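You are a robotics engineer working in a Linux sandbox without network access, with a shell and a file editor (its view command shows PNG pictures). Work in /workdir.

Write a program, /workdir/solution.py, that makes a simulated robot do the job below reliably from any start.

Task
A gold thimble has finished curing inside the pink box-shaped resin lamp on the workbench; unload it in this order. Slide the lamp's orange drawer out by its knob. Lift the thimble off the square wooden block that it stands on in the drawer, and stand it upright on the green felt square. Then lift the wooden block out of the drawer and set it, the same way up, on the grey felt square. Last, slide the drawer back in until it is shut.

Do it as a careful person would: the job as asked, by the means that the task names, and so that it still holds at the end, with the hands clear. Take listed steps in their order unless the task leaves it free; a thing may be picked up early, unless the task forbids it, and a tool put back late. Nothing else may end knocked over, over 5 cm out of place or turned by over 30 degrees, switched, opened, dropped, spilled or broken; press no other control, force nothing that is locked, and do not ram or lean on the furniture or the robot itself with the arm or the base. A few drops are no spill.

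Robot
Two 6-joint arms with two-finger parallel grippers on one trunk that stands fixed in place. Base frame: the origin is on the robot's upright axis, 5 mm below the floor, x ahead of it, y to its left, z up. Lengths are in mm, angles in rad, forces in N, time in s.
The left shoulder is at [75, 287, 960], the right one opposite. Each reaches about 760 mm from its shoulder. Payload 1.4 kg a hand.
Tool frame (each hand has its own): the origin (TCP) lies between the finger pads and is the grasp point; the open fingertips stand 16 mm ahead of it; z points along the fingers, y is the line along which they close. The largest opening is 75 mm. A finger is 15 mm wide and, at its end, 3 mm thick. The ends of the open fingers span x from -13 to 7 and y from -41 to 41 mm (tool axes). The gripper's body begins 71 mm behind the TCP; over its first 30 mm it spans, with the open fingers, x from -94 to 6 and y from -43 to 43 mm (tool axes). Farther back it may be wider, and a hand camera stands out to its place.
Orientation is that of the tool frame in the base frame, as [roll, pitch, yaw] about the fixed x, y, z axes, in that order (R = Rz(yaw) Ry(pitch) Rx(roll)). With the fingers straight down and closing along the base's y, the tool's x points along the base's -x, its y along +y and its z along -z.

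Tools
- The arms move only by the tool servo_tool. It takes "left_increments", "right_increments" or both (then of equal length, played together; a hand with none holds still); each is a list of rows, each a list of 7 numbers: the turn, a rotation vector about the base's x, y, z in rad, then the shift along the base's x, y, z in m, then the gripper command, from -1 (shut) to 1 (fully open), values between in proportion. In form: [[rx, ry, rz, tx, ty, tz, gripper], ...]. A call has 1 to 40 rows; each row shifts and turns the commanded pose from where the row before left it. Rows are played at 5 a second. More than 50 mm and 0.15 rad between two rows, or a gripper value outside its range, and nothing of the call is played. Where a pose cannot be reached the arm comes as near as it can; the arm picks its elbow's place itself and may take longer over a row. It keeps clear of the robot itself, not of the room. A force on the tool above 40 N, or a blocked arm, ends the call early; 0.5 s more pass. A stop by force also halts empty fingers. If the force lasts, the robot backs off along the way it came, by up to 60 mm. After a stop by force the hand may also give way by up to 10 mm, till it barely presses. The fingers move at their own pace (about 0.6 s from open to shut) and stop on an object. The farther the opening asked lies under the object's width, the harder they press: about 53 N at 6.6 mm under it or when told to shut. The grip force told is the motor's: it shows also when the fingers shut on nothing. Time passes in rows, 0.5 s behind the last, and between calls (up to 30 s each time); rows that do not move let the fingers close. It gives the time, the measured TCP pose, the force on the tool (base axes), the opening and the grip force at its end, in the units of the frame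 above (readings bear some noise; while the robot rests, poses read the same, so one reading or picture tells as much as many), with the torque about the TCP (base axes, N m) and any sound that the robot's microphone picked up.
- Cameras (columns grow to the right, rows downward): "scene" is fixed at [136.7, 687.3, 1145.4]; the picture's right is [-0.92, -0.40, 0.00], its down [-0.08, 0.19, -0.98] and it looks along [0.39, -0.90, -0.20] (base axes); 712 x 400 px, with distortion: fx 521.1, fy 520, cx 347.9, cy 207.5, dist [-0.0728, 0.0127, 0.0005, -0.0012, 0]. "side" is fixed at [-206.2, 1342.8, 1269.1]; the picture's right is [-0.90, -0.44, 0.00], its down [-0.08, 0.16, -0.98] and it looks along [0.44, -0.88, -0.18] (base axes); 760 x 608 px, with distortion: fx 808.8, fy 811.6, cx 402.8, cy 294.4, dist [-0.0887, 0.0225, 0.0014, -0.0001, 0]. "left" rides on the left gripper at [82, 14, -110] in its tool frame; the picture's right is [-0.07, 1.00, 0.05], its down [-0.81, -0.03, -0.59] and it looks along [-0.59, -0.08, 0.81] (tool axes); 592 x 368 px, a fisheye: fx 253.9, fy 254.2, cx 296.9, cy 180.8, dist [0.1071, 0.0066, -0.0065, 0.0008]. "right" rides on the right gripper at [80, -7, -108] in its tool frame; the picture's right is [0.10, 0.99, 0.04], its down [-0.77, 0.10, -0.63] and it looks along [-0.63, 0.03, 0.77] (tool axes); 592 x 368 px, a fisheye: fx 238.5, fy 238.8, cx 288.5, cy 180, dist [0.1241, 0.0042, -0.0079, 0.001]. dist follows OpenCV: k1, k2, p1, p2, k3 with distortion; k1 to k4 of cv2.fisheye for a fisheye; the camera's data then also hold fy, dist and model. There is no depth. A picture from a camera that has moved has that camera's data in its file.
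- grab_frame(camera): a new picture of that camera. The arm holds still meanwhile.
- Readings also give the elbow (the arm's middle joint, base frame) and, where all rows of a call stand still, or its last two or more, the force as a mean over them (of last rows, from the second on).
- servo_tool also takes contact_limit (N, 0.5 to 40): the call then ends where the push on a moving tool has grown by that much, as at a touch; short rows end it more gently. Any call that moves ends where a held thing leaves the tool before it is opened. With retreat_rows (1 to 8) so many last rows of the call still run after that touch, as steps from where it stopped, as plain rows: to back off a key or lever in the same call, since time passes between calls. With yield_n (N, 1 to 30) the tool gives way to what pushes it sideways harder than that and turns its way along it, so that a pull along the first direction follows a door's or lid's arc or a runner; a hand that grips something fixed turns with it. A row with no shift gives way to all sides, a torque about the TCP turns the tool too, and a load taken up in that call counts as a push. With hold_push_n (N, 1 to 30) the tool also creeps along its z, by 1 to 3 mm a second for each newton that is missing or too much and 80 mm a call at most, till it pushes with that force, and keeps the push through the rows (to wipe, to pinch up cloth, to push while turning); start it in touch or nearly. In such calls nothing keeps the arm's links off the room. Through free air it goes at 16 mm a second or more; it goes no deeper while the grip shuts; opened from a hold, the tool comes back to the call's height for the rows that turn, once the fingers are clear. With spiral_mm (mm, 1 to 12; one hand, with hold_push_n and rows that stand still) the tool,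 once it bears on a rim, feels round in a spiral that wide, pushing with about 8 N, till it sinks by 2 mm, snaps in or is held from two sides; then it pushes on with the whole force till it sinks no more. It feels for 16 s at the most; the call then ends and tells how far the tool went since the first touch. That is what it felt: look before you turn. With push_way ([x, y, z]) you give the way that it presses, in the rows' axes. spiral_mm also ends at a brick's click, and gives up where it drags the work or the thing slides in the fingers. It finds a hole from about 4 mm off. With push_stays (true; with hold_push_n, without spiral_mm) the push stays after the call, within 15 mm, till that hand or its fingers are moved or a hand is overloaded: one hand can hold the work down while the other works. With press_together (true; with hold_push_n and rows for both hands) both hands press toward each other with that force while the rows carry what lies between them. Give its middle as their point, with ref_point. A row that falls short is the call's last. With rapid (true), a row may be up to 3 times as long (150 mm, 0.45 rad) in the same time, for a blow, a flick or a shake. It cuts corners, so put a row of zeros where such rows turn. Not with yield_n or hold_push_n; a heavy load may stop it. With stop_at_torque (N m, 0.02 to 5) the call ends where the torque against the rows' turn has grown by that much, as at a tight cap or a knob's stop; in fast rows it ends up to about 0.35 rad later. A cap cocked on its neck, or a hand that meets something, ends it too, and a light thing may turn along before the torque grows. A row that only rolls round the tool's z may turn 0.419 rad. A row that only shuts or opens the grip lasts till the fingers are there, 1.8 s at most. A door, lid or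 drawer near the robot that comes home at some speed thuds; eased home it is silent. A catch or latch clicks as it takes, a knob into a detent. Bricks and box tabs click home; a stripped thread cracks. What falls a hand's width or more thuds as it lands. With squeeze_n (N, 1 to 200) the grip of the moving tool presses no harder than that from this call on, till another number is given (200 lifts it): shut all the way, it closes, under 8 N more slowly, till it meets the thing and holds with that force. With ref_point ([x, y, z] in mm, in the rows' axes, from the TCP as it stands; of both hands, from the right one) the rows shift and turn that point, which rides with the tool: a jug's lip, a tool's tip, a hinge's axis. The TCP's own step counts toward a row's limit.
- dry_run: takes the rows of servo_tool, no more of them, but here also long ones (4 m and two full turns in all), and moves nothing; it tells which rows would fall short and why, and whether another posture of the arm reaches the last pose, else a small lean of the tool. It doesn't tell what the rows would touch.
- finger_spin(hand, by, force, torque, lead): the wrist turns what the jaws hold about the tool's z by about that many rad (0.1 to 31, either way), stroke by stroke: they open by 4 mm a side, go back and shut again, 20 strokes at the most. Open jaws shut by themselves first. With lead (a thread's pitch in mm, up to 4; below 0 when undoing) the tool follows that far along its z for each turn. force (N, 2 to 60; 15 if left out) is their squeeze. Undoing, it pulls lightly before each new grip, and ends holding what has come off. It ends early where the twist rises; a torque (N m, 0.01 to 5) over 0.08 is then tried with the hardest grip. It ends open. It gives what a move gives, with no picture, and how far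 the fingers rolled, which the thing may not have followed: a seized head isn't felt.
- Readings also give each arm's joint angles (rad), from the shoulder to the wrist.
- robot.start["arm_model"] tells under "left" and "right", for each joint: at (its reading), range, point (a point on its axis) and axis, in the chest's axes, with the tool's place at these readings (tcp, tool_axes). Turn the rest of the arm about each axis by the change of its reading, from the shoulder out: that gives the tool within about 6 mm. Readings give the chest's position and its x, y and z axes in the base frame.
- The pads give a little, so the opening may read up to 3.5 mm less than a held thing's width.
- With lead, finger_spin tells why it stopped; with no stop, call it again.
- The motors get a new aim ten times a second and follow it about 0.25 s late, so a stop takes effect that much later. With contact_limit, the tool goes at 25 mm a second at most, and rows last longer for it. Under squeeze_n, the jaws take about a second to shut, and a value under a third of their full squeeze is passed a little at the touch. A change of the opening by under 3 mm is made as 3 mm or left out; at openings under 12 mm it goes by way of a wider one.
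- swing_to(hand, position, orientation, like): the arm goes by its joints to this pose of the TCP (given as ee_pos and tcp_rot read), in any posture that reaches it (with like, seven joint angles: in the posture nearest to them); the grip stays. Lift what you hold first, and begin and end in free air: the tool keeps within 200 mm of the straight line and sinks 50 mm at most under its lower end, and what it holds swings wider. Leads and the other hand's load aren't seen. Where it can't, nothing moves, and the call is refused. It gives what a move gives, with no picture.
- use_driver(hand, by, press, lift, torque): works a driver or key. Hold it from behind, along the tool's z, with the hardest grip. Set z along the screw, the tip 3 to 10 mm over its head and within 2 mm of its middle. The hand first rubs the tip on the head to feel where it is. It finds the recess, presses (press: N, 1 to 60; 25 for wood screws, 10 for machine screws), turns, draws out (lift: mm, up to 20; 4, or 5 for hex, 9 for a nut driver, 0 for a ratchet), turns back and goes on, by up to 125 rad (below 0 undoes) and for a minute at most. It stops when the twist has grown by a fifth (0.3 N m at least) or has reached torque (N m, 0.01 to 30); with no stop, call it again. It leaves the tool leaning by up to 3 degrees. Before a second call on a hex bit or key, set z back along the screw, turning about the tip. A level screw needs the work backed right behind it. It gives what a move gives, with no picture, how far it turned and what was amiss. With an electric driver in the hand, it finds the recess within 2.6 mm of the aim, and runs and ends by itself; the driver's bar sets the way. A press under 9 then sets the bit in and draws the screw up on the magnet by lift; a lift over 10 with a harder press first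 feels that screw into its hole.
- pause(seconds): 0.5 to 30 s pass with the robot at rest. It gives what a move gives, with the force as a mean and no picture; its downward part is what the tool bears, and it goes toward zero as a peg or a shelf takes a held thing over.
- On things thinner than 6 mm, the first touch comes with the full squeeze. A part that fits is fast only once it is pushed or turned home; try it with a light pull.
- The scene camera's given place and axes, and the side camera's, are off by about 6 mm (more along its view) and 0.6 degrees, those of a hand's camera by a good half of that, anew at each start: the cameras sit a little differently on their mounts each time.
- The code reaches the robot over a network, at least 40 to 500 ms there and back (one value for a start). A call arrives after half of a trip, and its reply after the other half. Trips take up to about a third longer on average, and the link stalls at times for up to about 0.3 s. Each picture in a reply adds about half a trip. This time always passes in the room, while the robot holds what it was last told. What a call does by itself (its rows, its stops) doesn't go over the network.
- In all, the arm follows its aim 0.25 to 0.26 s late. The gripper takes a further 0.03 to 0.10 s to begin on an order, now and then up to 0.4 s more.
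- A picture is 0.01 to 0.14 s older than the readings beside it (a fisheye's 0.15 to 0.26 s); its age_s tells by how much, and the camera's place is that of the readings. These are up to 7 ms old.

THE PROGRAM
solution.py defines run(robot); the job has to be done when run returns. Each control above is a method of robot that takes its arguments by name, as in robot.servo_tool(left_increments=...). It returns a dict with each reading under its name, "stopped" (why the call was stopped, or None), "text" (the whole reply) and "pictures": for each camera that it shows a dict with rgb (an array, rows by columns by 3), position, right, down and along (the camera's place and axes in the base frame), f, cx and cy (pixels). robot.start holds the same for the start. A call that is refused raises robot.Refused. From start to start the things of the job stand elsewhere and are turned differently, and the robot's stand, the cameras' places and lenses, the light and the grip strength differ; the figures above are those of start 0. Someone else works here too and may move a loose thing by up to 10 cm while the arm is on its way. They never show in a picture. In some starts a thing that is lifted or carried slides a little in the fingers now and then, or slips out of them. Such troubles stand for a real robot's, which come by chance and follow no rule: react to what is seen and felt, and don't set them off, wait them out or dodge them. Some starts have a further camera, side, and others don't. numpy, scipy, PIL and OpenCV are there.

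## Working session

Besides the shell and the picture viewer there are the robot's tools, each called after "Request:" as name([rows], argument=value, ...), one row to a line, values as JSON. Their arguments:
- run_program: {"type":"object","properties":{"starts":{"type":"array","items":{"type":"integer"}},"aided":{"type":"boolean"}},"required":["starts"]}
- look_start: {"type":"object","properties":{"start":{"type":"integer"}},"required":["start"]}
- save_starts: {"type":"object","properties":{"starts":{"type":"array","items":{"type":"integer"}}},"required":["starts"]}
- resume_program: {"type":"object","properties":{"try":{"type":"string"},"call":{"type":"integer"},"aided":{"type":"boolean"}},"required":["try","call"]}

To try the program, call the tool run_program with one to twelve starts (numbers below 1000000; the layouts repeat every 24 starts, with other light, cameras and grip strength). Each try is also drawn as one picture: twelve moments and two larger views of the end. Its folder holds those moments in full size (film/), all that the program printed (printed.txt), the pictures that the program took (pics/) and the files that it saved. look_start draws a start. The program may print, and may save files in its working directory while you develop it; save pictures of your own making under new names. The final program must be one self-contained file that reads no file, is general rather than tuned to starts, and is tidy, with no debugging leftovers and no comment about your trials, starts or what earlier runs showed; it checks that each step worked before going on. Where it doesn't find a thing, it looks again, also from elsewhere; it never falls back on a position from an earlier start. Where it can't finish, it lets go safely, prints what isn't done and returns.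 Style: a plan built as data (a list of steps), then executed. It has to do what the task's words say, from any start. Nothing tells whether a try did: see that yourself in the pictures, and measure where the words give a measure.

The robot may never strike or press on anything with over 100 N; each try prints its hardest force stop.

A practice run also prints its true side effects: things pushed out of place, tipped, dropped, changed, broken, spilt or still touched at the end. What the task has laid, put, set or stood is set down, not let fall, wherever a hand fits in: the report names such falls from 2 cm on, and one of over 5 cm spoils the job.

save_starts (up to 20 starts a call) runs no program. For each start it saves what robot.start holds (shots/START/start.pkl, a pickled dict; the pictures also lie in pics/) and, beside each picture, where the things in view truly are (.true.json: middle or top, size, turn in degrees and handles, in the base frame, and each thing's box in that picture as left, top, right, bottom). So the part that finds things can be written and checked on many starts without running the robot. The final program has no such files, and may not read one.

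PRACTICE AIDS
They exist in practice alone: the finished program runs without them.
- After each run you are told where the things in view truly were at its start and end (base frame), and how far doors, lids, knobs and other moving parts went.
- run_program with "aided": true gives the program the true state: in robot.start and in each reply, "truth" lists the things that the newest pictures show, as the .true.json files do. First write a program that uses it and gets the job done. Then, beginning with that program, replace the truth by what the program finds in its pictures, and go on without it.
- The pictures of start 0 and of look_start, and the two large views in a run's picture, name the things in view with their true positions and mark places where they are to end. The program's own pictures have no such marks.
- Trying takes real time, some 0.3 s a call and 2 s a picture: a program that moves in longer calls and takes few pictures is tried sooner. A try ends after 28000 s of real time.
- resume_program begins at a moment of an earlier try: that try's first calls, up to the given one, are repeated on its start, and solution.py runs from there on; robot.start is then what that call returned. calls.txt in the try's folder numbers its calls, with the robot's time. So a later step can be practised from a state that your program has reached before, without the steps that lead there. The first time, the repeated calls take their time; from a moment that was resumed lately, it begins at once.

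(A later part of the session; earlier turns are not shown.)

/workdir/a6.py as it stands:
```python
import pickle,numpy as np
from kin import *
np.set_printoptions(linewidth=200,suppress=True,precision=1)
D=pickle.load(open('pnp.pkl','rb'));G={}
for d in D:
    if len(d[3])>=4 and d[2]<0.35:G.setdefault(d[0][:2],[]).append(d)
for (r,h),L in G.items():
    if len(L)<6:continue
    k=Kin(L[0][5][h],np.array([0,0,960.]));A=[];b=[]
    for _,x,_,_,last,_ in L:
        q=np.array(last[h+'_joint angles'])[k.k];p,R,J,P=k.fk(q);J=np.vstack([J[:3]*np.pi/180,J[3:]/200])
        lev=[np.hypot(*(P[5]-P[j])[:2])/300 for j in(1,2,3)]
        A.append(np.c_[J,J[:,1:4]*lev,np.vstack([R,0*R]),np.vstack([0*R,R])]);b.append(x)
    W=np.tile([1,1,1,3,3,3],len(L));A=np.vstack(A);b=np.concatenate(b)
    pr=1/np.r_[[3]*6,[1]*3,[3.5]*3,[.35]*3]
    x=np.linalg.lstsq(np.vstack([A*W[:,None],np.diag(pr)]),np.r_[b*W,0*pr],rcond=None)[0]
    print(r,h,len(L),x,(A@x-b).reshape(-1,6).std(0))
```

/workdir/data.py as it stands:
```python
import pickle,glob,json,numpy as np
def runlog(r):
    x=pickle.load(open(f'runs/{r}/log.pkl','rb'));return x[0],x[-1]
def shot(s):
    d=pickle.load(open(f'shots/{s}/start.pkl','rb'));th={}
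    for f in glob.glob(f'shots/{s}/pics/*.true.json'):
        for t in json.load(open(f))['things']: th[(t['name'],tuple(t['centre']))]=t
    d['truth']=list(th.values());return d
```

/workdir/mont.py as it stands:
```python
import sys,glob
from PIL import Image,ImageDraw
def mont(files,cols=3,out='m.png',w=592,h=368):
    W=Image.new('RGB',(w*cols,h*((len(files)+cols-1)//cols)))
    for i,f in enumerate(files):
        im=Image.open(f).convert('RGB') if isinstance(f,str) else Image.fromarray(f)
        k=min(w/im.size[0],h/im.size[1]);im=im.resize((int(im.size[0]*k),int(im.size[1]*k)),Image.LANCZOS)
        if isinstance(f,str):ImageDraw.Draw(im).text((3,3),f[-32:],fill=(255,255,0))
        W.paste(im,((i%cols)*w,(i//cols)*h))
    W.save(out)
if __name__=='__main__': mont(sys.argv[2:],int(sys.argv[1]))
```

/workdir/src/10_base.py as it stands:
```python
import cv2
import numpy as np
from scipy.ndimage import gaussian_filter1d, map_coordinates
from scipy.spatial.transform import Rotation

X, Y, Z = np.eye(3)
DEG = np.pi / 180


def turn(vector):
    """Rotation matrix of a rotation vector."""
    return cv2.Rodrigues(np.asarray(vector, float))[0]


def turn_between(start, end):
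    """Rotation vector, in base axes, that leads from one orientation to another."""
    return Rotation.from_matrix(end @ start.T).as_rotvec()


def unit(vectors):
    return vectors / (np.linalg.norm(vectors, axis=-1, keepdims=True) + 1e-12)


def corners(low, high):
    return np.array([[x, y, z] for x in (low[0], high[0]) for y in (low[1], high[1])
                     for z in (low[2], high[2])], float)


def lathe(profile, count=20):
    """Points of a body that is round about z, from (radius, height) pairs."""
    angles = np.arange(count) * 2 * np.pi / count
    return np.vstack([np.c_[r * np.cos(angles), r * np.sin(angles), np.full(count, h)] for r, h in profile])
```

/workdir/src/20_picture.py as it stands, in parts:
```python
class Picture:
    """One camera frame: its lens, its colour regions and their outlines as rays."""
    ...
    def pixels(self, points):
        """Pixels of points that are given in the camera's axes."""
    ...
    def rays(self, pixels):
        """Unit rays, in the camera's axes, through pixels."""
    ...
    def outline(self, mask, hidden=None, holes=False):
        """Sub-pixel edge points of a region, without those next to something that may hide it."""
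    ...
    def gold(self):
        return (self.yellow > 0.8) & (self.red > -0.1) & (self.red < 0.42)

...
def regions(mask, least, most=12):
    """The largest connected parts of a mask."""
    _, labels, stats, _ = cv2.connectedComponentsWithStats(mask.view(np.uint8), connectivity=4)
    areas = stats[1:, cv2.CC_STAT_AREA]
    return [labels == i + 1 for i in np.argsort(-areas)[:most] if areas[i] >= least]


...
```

```bash
cd /workdir && cat > a7.py <<'E'
from data import *
from mont import mont
exec(open('src/10_base.py').read()+open('src/20_picture.py').read())
ims=[]
def crop(d,pt,k=5,w=118,h=110,what='dark'):
    P=Picture(d);c=P.pixels((pt-P.position)@P.axes)[0].astype(int);x0,y0=c[0]-w//2,max(0,c[1]-h//2)
    im=cv2.resize(d['rgb'][y0:y0+h,x0:x0+w],None,fx=k,fy=k,interpolation=cv2.INTER_CUBIC)
    for m in (regions(P.dark,1000) if what=='dark' else regions(P.gold(),30)):
        for p in P.outline(m,holes=what=='dark'):cv2.circle(im,tuple(((p-[x0,y0]+0.5)*k*16-8).astype(int).tolist()),20,(0,0,255),-1,cv2.LINE_AA,4)
    ims.append(im[::-1,::-1].copy())
for r,i in(('005_start1',16),('005_start1',11),('006_start13',2)):
    o=runlog(r)[0][i];c,d=list(o['pictures'].items())[0];R=Rotation.from_euler('xyz',o['last'][c+'_tcp_rot']).as_matrix()
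    crop(d,np.array(o['last'][c+'_ee_pos'])+R@[0,o['last'][c+'_grip_width']/2*1.2,-10])
for r,i in(('005_start1',16),('005_start1',17),('005_start1',18),('005_start1',21),('005_start1',27),('005_start18',16)):
    o=runlog(r)[0][i];c,d=list(o['pictures'].items())[0]
    crop(d,np.array([t for t in o['truth'] if t['name']=='thimble'][0]['centre']),what='gold')
mont(ims,3,w=590,h=550)
E
python a7.py
```

```text
(no output)
```

View /workdir/m.png

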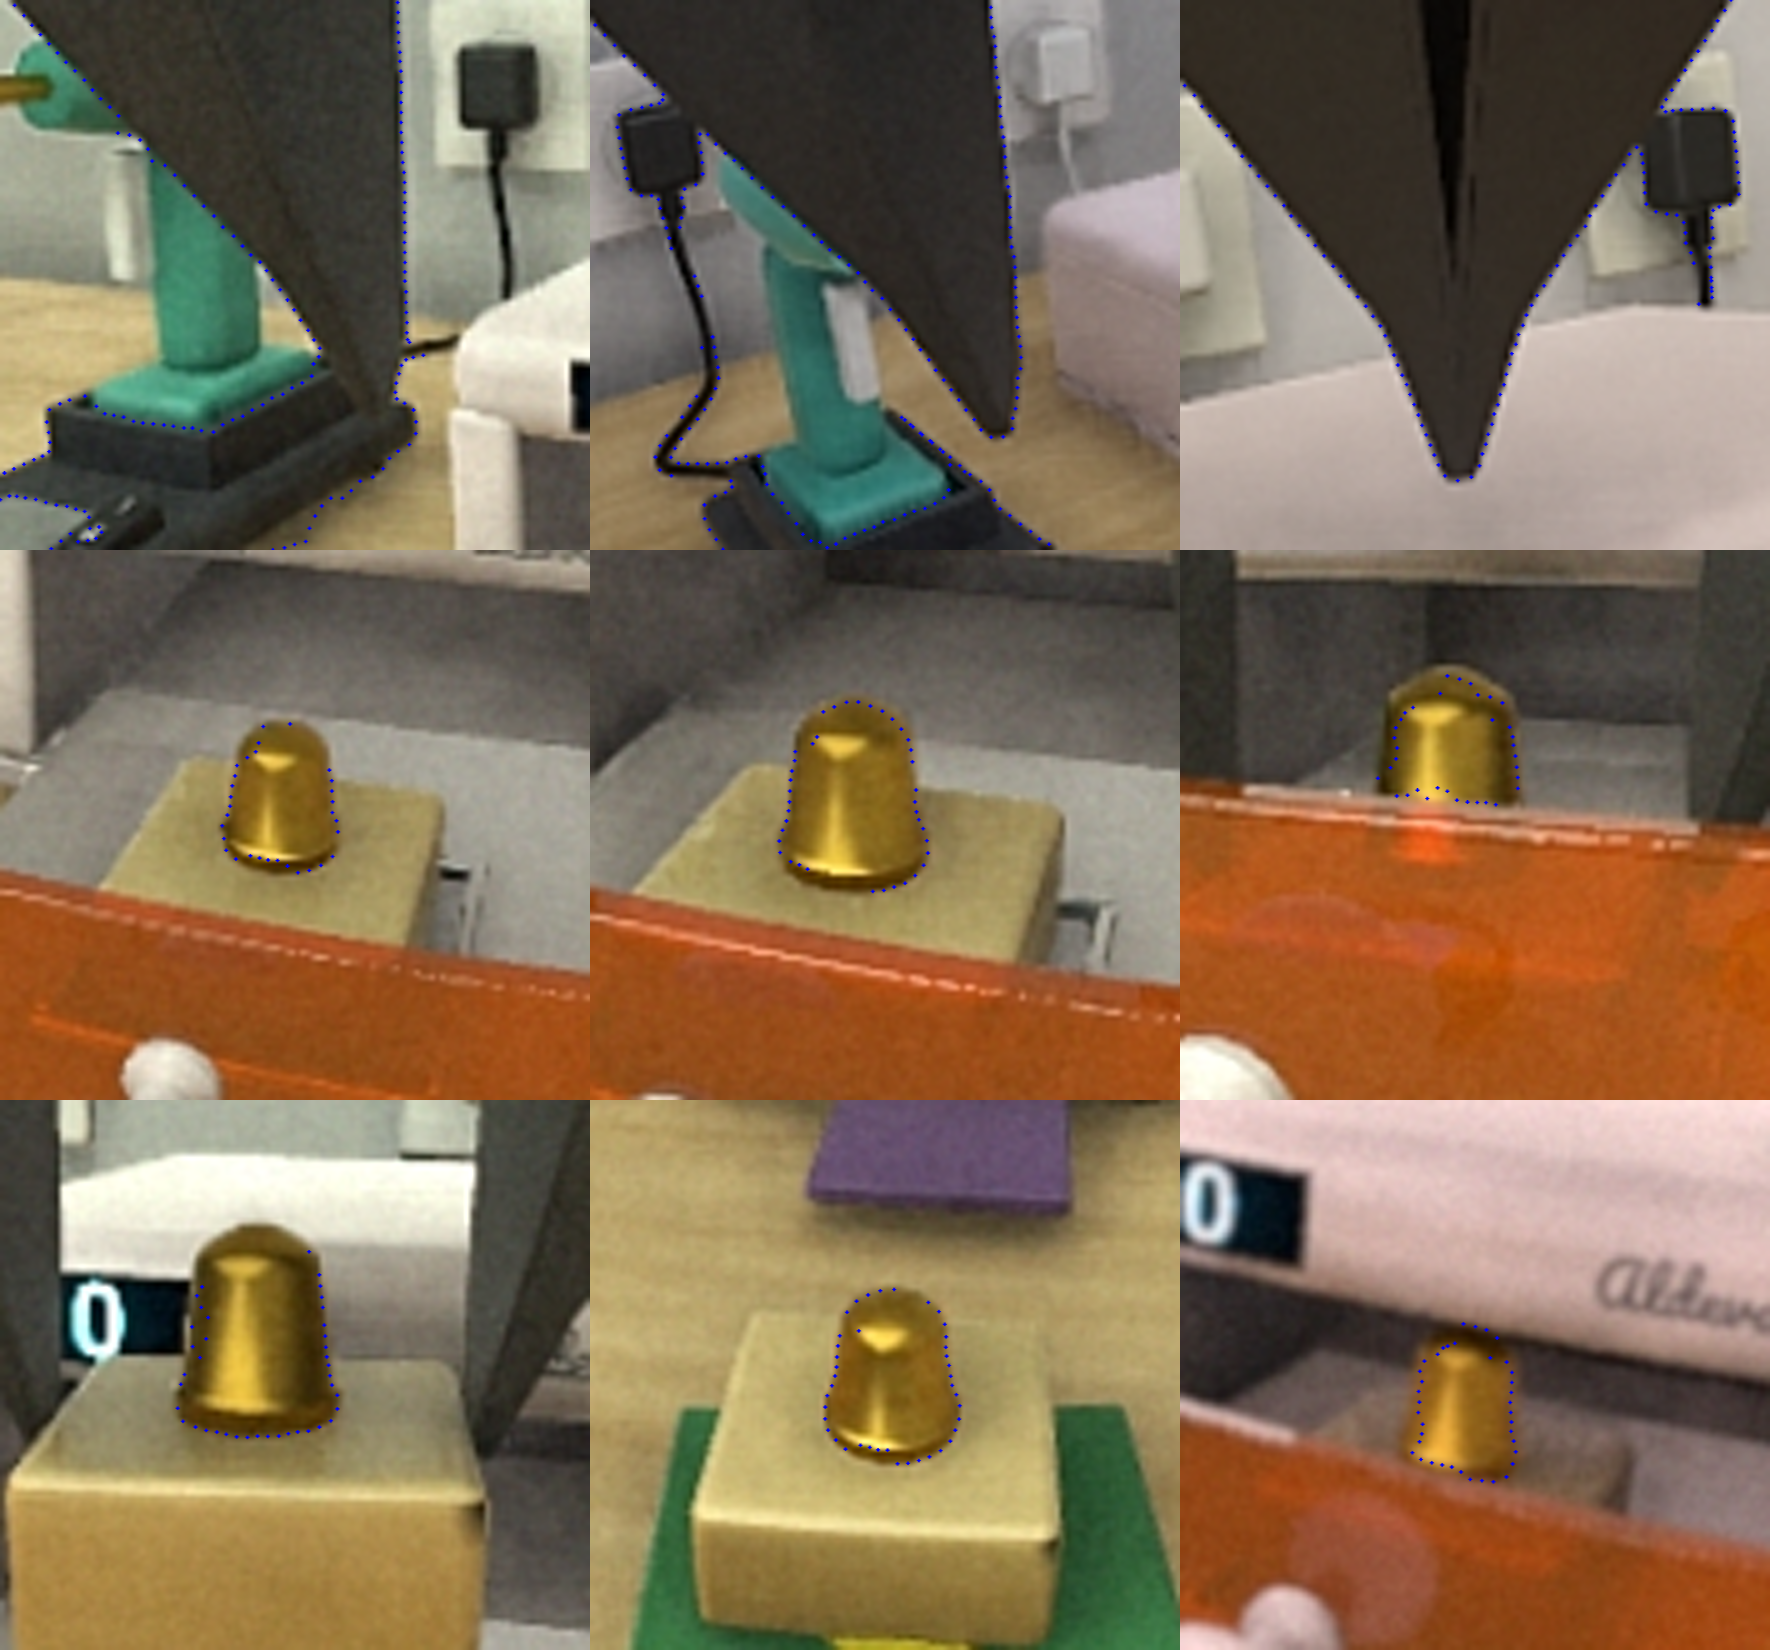

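```bash
cd /workdir && cat > a8.py <<'E'
from data import *
from mont import mont
exec(open('src/10_base.py').read()+open('src/20_picture.py').read())
np.set_printoptions(linewidth=200,suppress=True,precision=1)
# vertices: tip inner, tip outer, knee inner, knee outer, base inner, base outer
V0=np.array([[4,0,16],[6,2,16],[-8,0,3],[7,7,-2],[-28,0,-28],[7,22,-26]],float)
def parts(V,w):
    out=[]
    for s in(1,-1):
        U=(V+[0,w/2,0])*[1,s,1];out+=[np.vstack([U[:4],U[2:4].mean(0)-[5,0,8]]),np.vstack([U[2:],U[:2].mean(0)-[1,0,6]])]
    return out
def res(P,V,m):
    R=turn(m[3:]*DEG)@P.Rm;p=P.pm+m[:3];out=[]
    for s,r in P.obs.items():
        U=((V+[0,P.w/2,0])*[1,s,1]-p)@R;px=U[:,:2]/U[:,2:];q=r[:,:2]/r[:,2:];D=[];S=[]
        for a,b in((4,2),(2,0),(0,1),(1,3),(3,5)):
            e=px[b]-px[a];t=np.clip((q-px[a])@e/(e@e),0 if a!=4 else -1,1 if b!=5 else 2);d=q-px[a]-t[:,None]*e;D.append(np.linalg.norm(d,axis=1)*np.sign(d@[e[1],-e[0]]))
        D=np.array(D);out.append(D[abs(D).argmin(0),np.arange(len(q))]*250)
    return np.concatenate(out)
G={}
def add(key,d,st,c):
    P=Picture(d);R=Rotation.from_euler('xyz',st[c+'_tcp_rot']).as_matrix();P.pm=(P.position-st[c+'_ee_pos'])@R;P.Rm=R.T@P.axes;P.w=st[c+'_grip_width'];P.d=d
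    r=P.rays(P.outline(P.dark,holes=True));P.obs={}
    for s in(1,-1):
        e=unit((np.array([0,s*(P.w/2+6),-1])-P.pm)@P.Rm);k=r@e>np.cos(13*DEG)
        if P.w<10:continue
        P.obs[s]=r[k]
    if P.w>40:G.setdefault(key,[]).append(P)
for s in list(range(26))+[48,49]:
    st=shot(s)
    for c in('left','right'):add((s,c),st['pictures'][c],st,c)
for r in['004_start0','004_start3','004_start7','005_start1','005_start18','006_start18','006_start2','006_start11','006_start13']:
    for i,o in enumerate(runlog(r)[0]):
        c,d=list(o['pictures'].items())[0]
        if c in('left','right') and o['last'][c+'_finger_force']<3 and (o['last'][c+'_grip_width']<70 or i%5==0):add((int(r[9:]),c),d,o['last'],c)
V=V0.copy();M={k:np.zeros(6) for k in G};pr=1/np.r_[[3.5]*3,[.35]*3]**2
for it,sc in enumerate((12,8,6,4,3,2,1.5,1,1,1,1)):
    n=18+6*len(G);H=np.zeros((n,n));g=np.zeros(n);H[:18,:18]=np.eye(18)/9*(1 if it>1 else 1000);g[:18]=(V-V0).ravel()/9;med={}
    for i,(k,L) in enumerate(G.items()):
        ix=np.r_[:18,18+6*i:24+6*i];H[ix[18:],ix[18:]]+=pr;g[ix[18:]]+=pr*M[k]
        for P in L:
            r0=res(P,V,M[k]);J=np.array([(res(P,V+e.reshape(6,3)*.01,M[k])-r0)/.01 for e in np.eye(18)]+[(res(P,V,M[k]+e*.002)-r0)/.002 for e in np.eye(6)]).T
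            w=0.2/(1+(r0/sc)**2)**2*(abs(J).max(1)<12);H[np.ix_(ix,ix)]+=J.T@(J*w[:,None]);g[ix]+=J.T@(w*r0);med.setdefault(k,[]).append(np.median(abs(r0)))
    d=-np.linalg.solve(H,g);V+=d[:18].reshape(6,3)
    for i,k in enumerate(G):M[k]=M[k]+d[18+6*i:24+6*i]
print(V);A=np.array(list(M.values()));print(A.mean(0),A.std(0))
print([round(float(np.median(m)),2) for m in med.values()])
for k in G:
    if len(G[k])>1:print(k,M[k],len(G[k]),G[k][0].pm)
pm=np.array([L[0].pm for L in G.values()]);print(pm.min(0),pm.max(0))
E
python a8.py; python a6.py
```

```text
[[  5.4   0.1  15.6]
 [  9.5  -2.   26.4]
 [ -5.9  -0.5  12.1]
 [  6.    7.5 -11.6]
 [-35.5   0.7 -21.4]
 [  6.3  14.4 -29. ]]
[ 0.1 -0.2 -0.3 -0.1 -0.   0. ] [2.9 2.  3.1 0.1 0.1 0.1]
[5.82, 0.87, 0.94, 6.68, 0.45, 0.83, 0.96, 0.4, 0.27, 0.25, 0.26, 2.09, 0.18, 2.19, 1.0, 0.53, 0.35, 9.06, 0.26, 0.27, 0.14, 3.94, 7.67, 1.4, 7.12, 1.92, 0.24, 0.89, 7.23, 6.04, 9.39, 0.21, 0.24, 0.36, 0.29, 0.23, 3.09, 1.25, 5.48, 6.71, 0.26, 0.27, 9.27, 1.8, 7.57, 6.08, 0.16, 0.19, 0.31, 4.11, 0.23, 0.16, 0.24, 0.28, 0.13, 0.22]
(0, 'left') [ 1.3 -3.1  0.1 -0.  -0.   0.1] 4 [  80.8   15.  -108.6]
(0, 'right') [-5.8 -0.4  0.5 -0.2 -0.1  0.1] 2 [  79.7   -7.  -107.9]
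(1, 'left') [ 2.2  1.2 -2.1  0.1  0.1  0. ] 5 [  77.3    3.1 -103.4]
(1, 'right') [ 1.4 -0.3  2.   0.1  0.  -0. ] 3 [  82.9   -3.9 -109.5]
(2, 'left') [-2.2 -1.   0.8 -0.3  0.   0.2] 2 [  83.5    5.2 -107.5]
(2, 'right') [ 5.7  0.5 -7.3 -0.2  0.2  0.2] 6 [  81.6  -11.8 -109.2]
(3, 'left') [ 3.2  1.3 -0.8  0.   0.1 -0. ] 4 [  81.5   15.3 -108.2]
(3, 'right') [ 2.5 -3.3  3.9  0.   0.1  0.1] 2 [  88.1   -6.7 -110.9]
(7, 'left') [ 1.6 -2.7 -1.9 -0.   0.   0.2] 4 [  83.8    8.8 -109.9]
(7, 'right') [-0.5 -0.2  1.6 -0.   0.1  0. ] 2 [  84.6   -9.5 -109.6]
(11, 'left') [-1.   0.3  5.6  0.2  0.  -0.1] 2 [  79.1    2.8 -103.8]
(11, 'right') [ 5.1  2.2 -4.2 -0.2  0.   0.1] 3 [  82.7   -3.6 -107.6]
(13, 'left') [-2.8 -2.5  0.2 -0.2 -0.1  0.2] 2 [  82.5    8.  -104.9]
(13, 'right') [ 3.5  2.8  3.  -0.4  0.   0.1] 3 [  84.6   -5.2 -106.5]
(18, 'left') [-0.5  0.  -0.6  0.2  0.2  0. ] 7 [  79.6    9.4 -106. ]
(18, 'right') [-1.7  1.3  0.1 -0.2  0.1  0.1] 5 [  84.2   -7.8 -106.8]
[  76.6  -13.9 -111.1] [  89.    15.8 -103.4]
004_start0 left 9 [-0.2 -1.4  1.5 -0.7 -1.3  1.4  0.7 -0.6  0.3  2.  -0.5 -0.3 -0.1 -0.4 -0. ] [1.  1.6 0.8 0.3 0.1 0.4]
004_start0 right 9 [ 0.8 -1.7  1.7 -1.5  1.9  2.1  0.3  0.1  0.8 -5.4 -0.4  3.1  0.3 -0.7  0. ] [1.5 2.  0.9 0.3 0.1 0.4]
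004_start3 left 7 [ 0.1 -0.9  0.4 -0.3  0.1  4.3  0.2  0.6  0.6  2.   2.6  1.1 -0.4 -0.4 -0.1] [2.1 1.1 1.1 0.2 0.1 0.3]
004_start3 right 8 [ 0.2 -2.6  3.1 -2.4 -0.2  1.3  0.8 -1.1 -0.1  4.7 -3.2  2.8  0.1 -0.6  0. ] [1.1 1.5 1.4 0.1 0.3 0.3]
004_start7 left 7 [ 0.4 -3.1  2.7 -2.7 -2.1  3.6  1.1 -1.   0.1  6.1  5.9 -4.  -0.2 -0.3 -0.1] [1.  1.4 1.5 0.4 0.3 0.4]
004_start7 right 6 [-1.3  1.3 -1.9  2.6 -3.2 -6.2 -0.1  1.3  0.9 -4.8 -2.8  4.7 -0.1 -0.2 -0.1] [0.7 4.3 0.8 0.3 0.3 0.6]
005_start1 left 7 [ 0.2 -2.1  1.3 -1.7 -0.1 -0.3  0.8  0.3  0.   3.3  1.3 -0.8 -0.1 -0.4 -0. ] [0.8 0.5 1.3 0.2 0.2 0.2]
005_start1 right 11 [-0.8 -1.7  1.6 -0.4 -2.5 -0.4  0.6 -0.4 -0.   1.7 -2.2  5.3  0.1 -0.3  0. ] [0.7 0.9 1.1 0.2 0.3 0.2]
006_start2 right 7 [ 0.1 -5.3  3.9 -3.2  0.3 -0.3  2.  -0.7 -0.2  6.4  0.9 -6.5  0.   0.2 -0. ] [0.6 0.7 1.9 0.2 0.4 0.4]
```

```bash
cd /workdir && python - <<'E'
s=open('a8.py').read()
s=s.replace("V0=np.array([[4,0,16],[6,2,16],[-8,0,3],[7,7,-2],[-28,0,-28],[7,22,-26]],float)","V0=np.array([[5.5,0,16],[5.5,2,16],[-6,0,12],[6,6,-8],[-35,0,-21],[6.3,14.4,-29]],float)")
s=s.replace("H[:18,:18]=np.eye(18)/9*(1 if it>1 else 1000);g[:18]=(V-V0).ravel()/9","pv=1/np.array([[2,.1,.1],[2,1,.1],[3,.1,3],[1,3,8],[3,.1,3],[1,3,3]]).ravel()**2;H[:18,:18]=np.diag(pv)*(1 if it>4 else 1e5);g[:18]=(V-V0).ravel()*pv")
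s=s.replace("(12,8,6,4,3,2,1.5,1,1,1,1)","(12,8,6,4,3,2,1.5,1,1,1,1,.7,.7,.7)").replace("*(abs(J).max(1)<12)","*(abs(J).max(1)<12)*(1 if it<5 or np.median(abs(r0))<0.6 else 0.001)")
s+='''
A=np.array([M[k] for k in G if np.median(med[k])<0.6]);print(len(A),A.mean(0),A.std(0))
ims=[]
for k in list(G)[:9]:
    P=G[k][0];im=P.d['rgb'].copy();m=M[k];R=turn(m[3:]*DEG)@P.Rm;p=P.pm+m[:3]
    for s,r in P.obs.items():
        for q in P.pixels(r):im[int(q[1]+.5),int(q[0]+.5)]=(0,255,0)
        for q in P.pixels(((V+[0,P.w/2,0])*[1,s,1]-p)@R):cv2.circle(im,(int(q[0]+.5),int(q[1]+.5)),2,(255,0,0),-1)
    ims.append(im[::-1,::-1].copy())
mont(ims,3)
'''
open('a8.py','w').write(s)
E
python a8.py
```

```text
[[  4.8  -0.   16. ]
 [  5.8   2.5  16. ]
 [ -6.9  -0.   15. ]
 [  5.9   7.4 -11.5]
 [-34.4   0.  -21.5]
 [  5.8  14.7 -28.8]]
[ 0.2 -0.3  0.  -0.   0.   0. ] [1.4 1.2 1.6 0.1 0.  0.1]
[7.3, 10.46, 0.73, 6.6, 4.09, 0.66, 4.77, 0.44, 5.27, 5.38, 4.47, 6.33, 0.13, 7.19, 5.82, 1.4, 11.17, 9.88, 1.75, 1.79, 0.17, 8.67, 6.23, 6.51, 7.51, 11.64, 0.26, 6.44, 12.49, 8.06, 9.04, 1.42, 8.1, 3.7, 0.29, 0.22, 2.43, 4.88, 8.19, 11.45, 3.8, 0.21, 9.36, 8.37, 11.74, 10.09, 0.12, 0.17, 1.55, 9.47, 0.22, 0.14, 3.63, 4.53, 0.16, 8.85]
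(0, 'left') [ 0. -0.  0.  0.  0.  0.] 4 [  80.8   15.  -108.6]
(0, 'right') [-0.  0.  0. -0. -0. -0.] 2 [  79.7   -7.  -107.9]
(1, 'left') [ 1.7  1.1 -1.  -0.   0.   0.1] 5 [  77.3    3.1 -103.4]
(1, 'right') [ 0.7 -0.4  3.   0.1  0.  -0.1] 3 [  82.9   -3.9 -109.5]
(2, 'left') [-0.  0.  0. -0. -0. -0.] 2 [  83.5    5.2 -107.5]
(2, 'right') [ 5.1  0.5 -6.3 -0.1  0.1  0.1] 6 [  81.6  -11.8 -109.2]
(3, 'left') [-0.   0.1  0.  -0.   0.  -0. ] 4 [  81.5   15.3 -108.2]
(3, 'right') [ 2.1 -3.3  4.3  0.1  0.1  0. ] 2 [  88.1   -6.7 -110.9]
(7, 'left') [-0. -0. -0.  0. -0.  0.] 4 [  83.8    8.8 -109.9]
(7, 'right') [-0. -0.  0.  0.  0.  0.] 2 [  84.6   -9.5 -109.6]
(11, 'left') [ 0.  0.  0. -0.  0. -0.] 2 [  79.1    2.8 -103.8]
(11, 'right') [ 0.  0.  0. -0.  0. -0.] 3 [  82.7   -3.6 -107.6]
(13, 'left') [-3.3 -2.5  1.1 -0.2 -0.1  0.3] 2 [  82.5    8.  -104.9]
(13, 'right') [-0.  0. -0. -0. -0. -0.] 3 [  84.6   -5.2 -106.5]
(18, 'left') [-0.8 -0.1  0.2  0.1  0.1 -0.1] 7 [  79.6    9.4 -106. ]
(18, 'right') [-0.  0. -0. -0. -0. -0.] 5 [  84.2   -7.8 -106.8]
[  76.6  -13.9 -111.1] [  89.    15.8 -103.4]
12 [ 0.2 -1.4  0.4 -0.1 -0.   0.1] [2.5 2.1 2.9 0.1 0.1 0.1]
```

View /workdir/m.png

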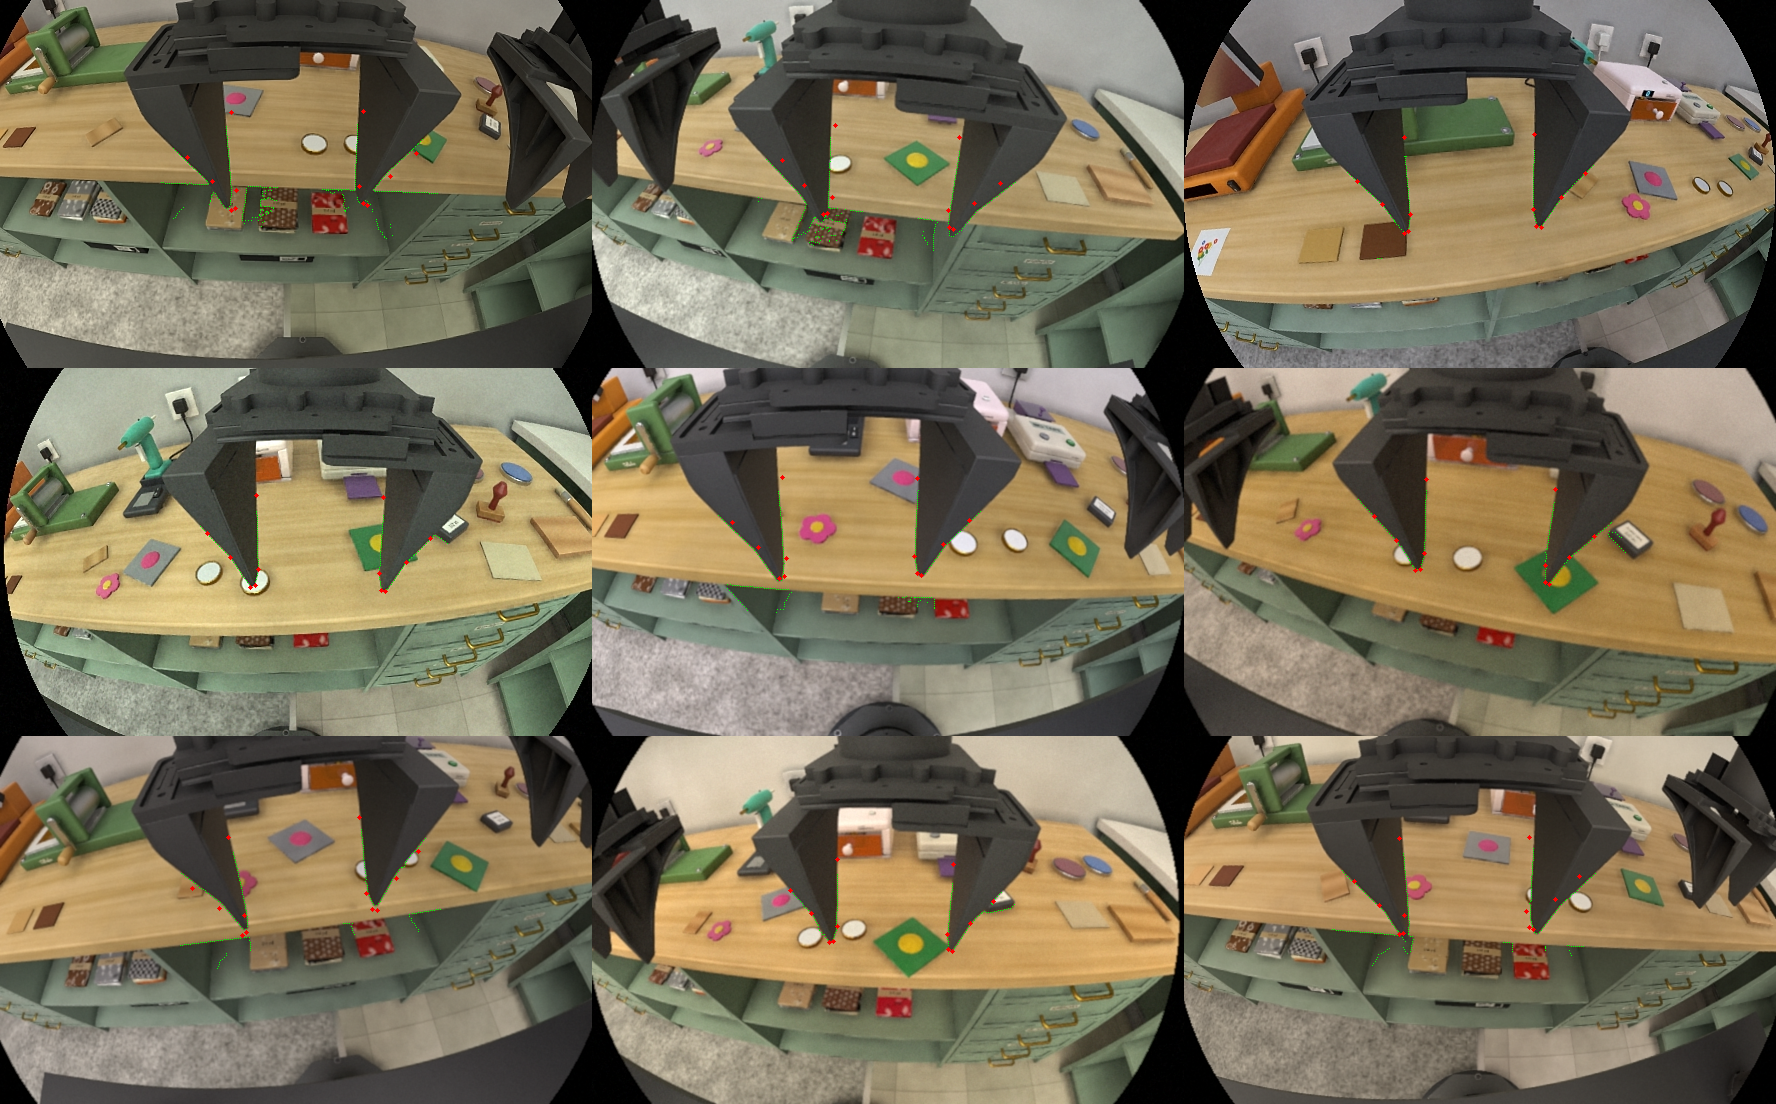

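```bash
cd /workdir && sed -i 's/(1 if it<5 or np.median(abs(r0))<0.6 else 0.001)/(1 if it<9 or np.percentile(abs(r0),35)<0.6 else 0.001)/; s/med.setdefault(k,\[\]).append(np.median(abs(r0)))/med.setdefault(k,[]).append(np.percentile(abs(r0),35))/; s/(12,8,6,4,3,2,1.5,1,1,1,1,.7,.7,.7)/(12,8,6,4,4,3,3,2,2,1.5,1,1,1,.7,.7,.7)/' a8.py && sed -i 's/^V0=.*/V0=np.array([[5.5,0,16],[5.8,2.5,16],[-6.9,0,15.5],[5.9,7.4,-11.5],[-34.4,0,-21.5],[5.8,14.7,-28.8]])/' a8.py && python a8.py
```

```text
[[  4.9   0.   16. ]
 [  5.8   2.6  16. ]
 [ -6.7  -0.   14.8]
 [  6.3   7.3 -12.2]
 [-34.1   0.1 -21.6]
 [  6.3  14.3 -29. ]]
[-0.2 -0.3  0.4 -0.   0.   0. ] [2.9 1.9 2.8 0.1 0.1 0.1]
[0.81, 0.39, 0.24, 1.28, 0.27, 0.33, 0.25, 0.15, 0.11, 0.15, 0.1, 0.24, 0.09, 0.22, 0.65, 0.22, 0.18, 6.12, 0.14, 0.15, 0.1, 0.3, 0.41, 0.68, 0.44, 0.28, 0.15, 0.27, 4.42, 5.4, 0.29, 0.16, 0.15, 0.21, 0.23, 0.13, 0.52, 0.44, 0.24, 0.36, 0.13, 0.15, 0.5, 0.26, 0.37, 0.34, 0.08, 0.09, 0.17, 0.22, 0.14, 0.09, 0.11, 0.15, 0.09, 0.13]
(0, 'left') [ 0.8 -3.   0.6 -0.  -0.   0.1] 4 [  80.8   15.  -108.6]
(0, 'right') [-6.1 -0.4  1.  -0.1 -0.1  0.1] 2 [  79.7   -7.  -107.9]
(1, 'left') [ 1.8  1.1 -1.4 -0.   0.1  0. ] 5 [  77.3    3.1 -103.4]
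(1, 'right') [ 0.8 -0.4  2.7  0.1  0.1 -0.1] 3 [  82.9   -3.9 -109.5]
(2, 'left') [-2.6 -1.   1.4 -0.3  0.   0.2] 2 [  83.5    5.2 -107.5]
(2, 'right') [ 5.1  0.4 -6.5 -0.1  0.2  0.1] 6 [  81.6  -11.8 -109.2]
(3, 'left') [ 2.7  1.2 -0.2 -0.1  0.1  0. ] 4 [  81.5   15.3 -108.2]
(3, 'right') [ 2.1 -3.3  4.3  0.1  0.1  0. ] 2 [  88.1   -6.7 -110.9]
(7, 'left') [ 1.3 -2.7 -1.3 -0.1  0.   0.2] 4 [  83.8    8.8 -109.9]
(7, 'right') [-0.8 -0.2  2.1  0.   0.1 -0. ] 2 [  84.6   -9.5 -109.6]
(11, 'left') [-1.4  0.3  6.3  0.2  0.  -0.1] 2 [  79.1    2.8 -103.8]
(11, 'right') [ 5.1  2.3 -3.3 -0.1  0.1 -0. ] 3 [  82.7   -3.6 -107.6]
(13, 'left') [-3.2 -2.5  0.8 -0.3 -0.1  0.3] 2 [  82.5    8.  -104.9]
(13, 'right') [ 3.   2.9  3.6 -0.4  0.1  0.1] 3 [  84.6   -5.2 -106.5]
(18, 'left') [-0.8 -0.1 -0.1  0.1  0.1  0. ] 7 [  79.6    9.4 -106. ]
(18, 'right') [-2.1  1.3  0.7 -0.1  0.1  0. ] 5 [  84.2   -7.8 -106.8]
[  76.6  -13.9 -111.1] [  89.    15.8 -103.4]
49 [-0.4 -0.3  0.5 -0.   0.   0. ] [3.  2.  3.  0.1 0.1 0.1]
```

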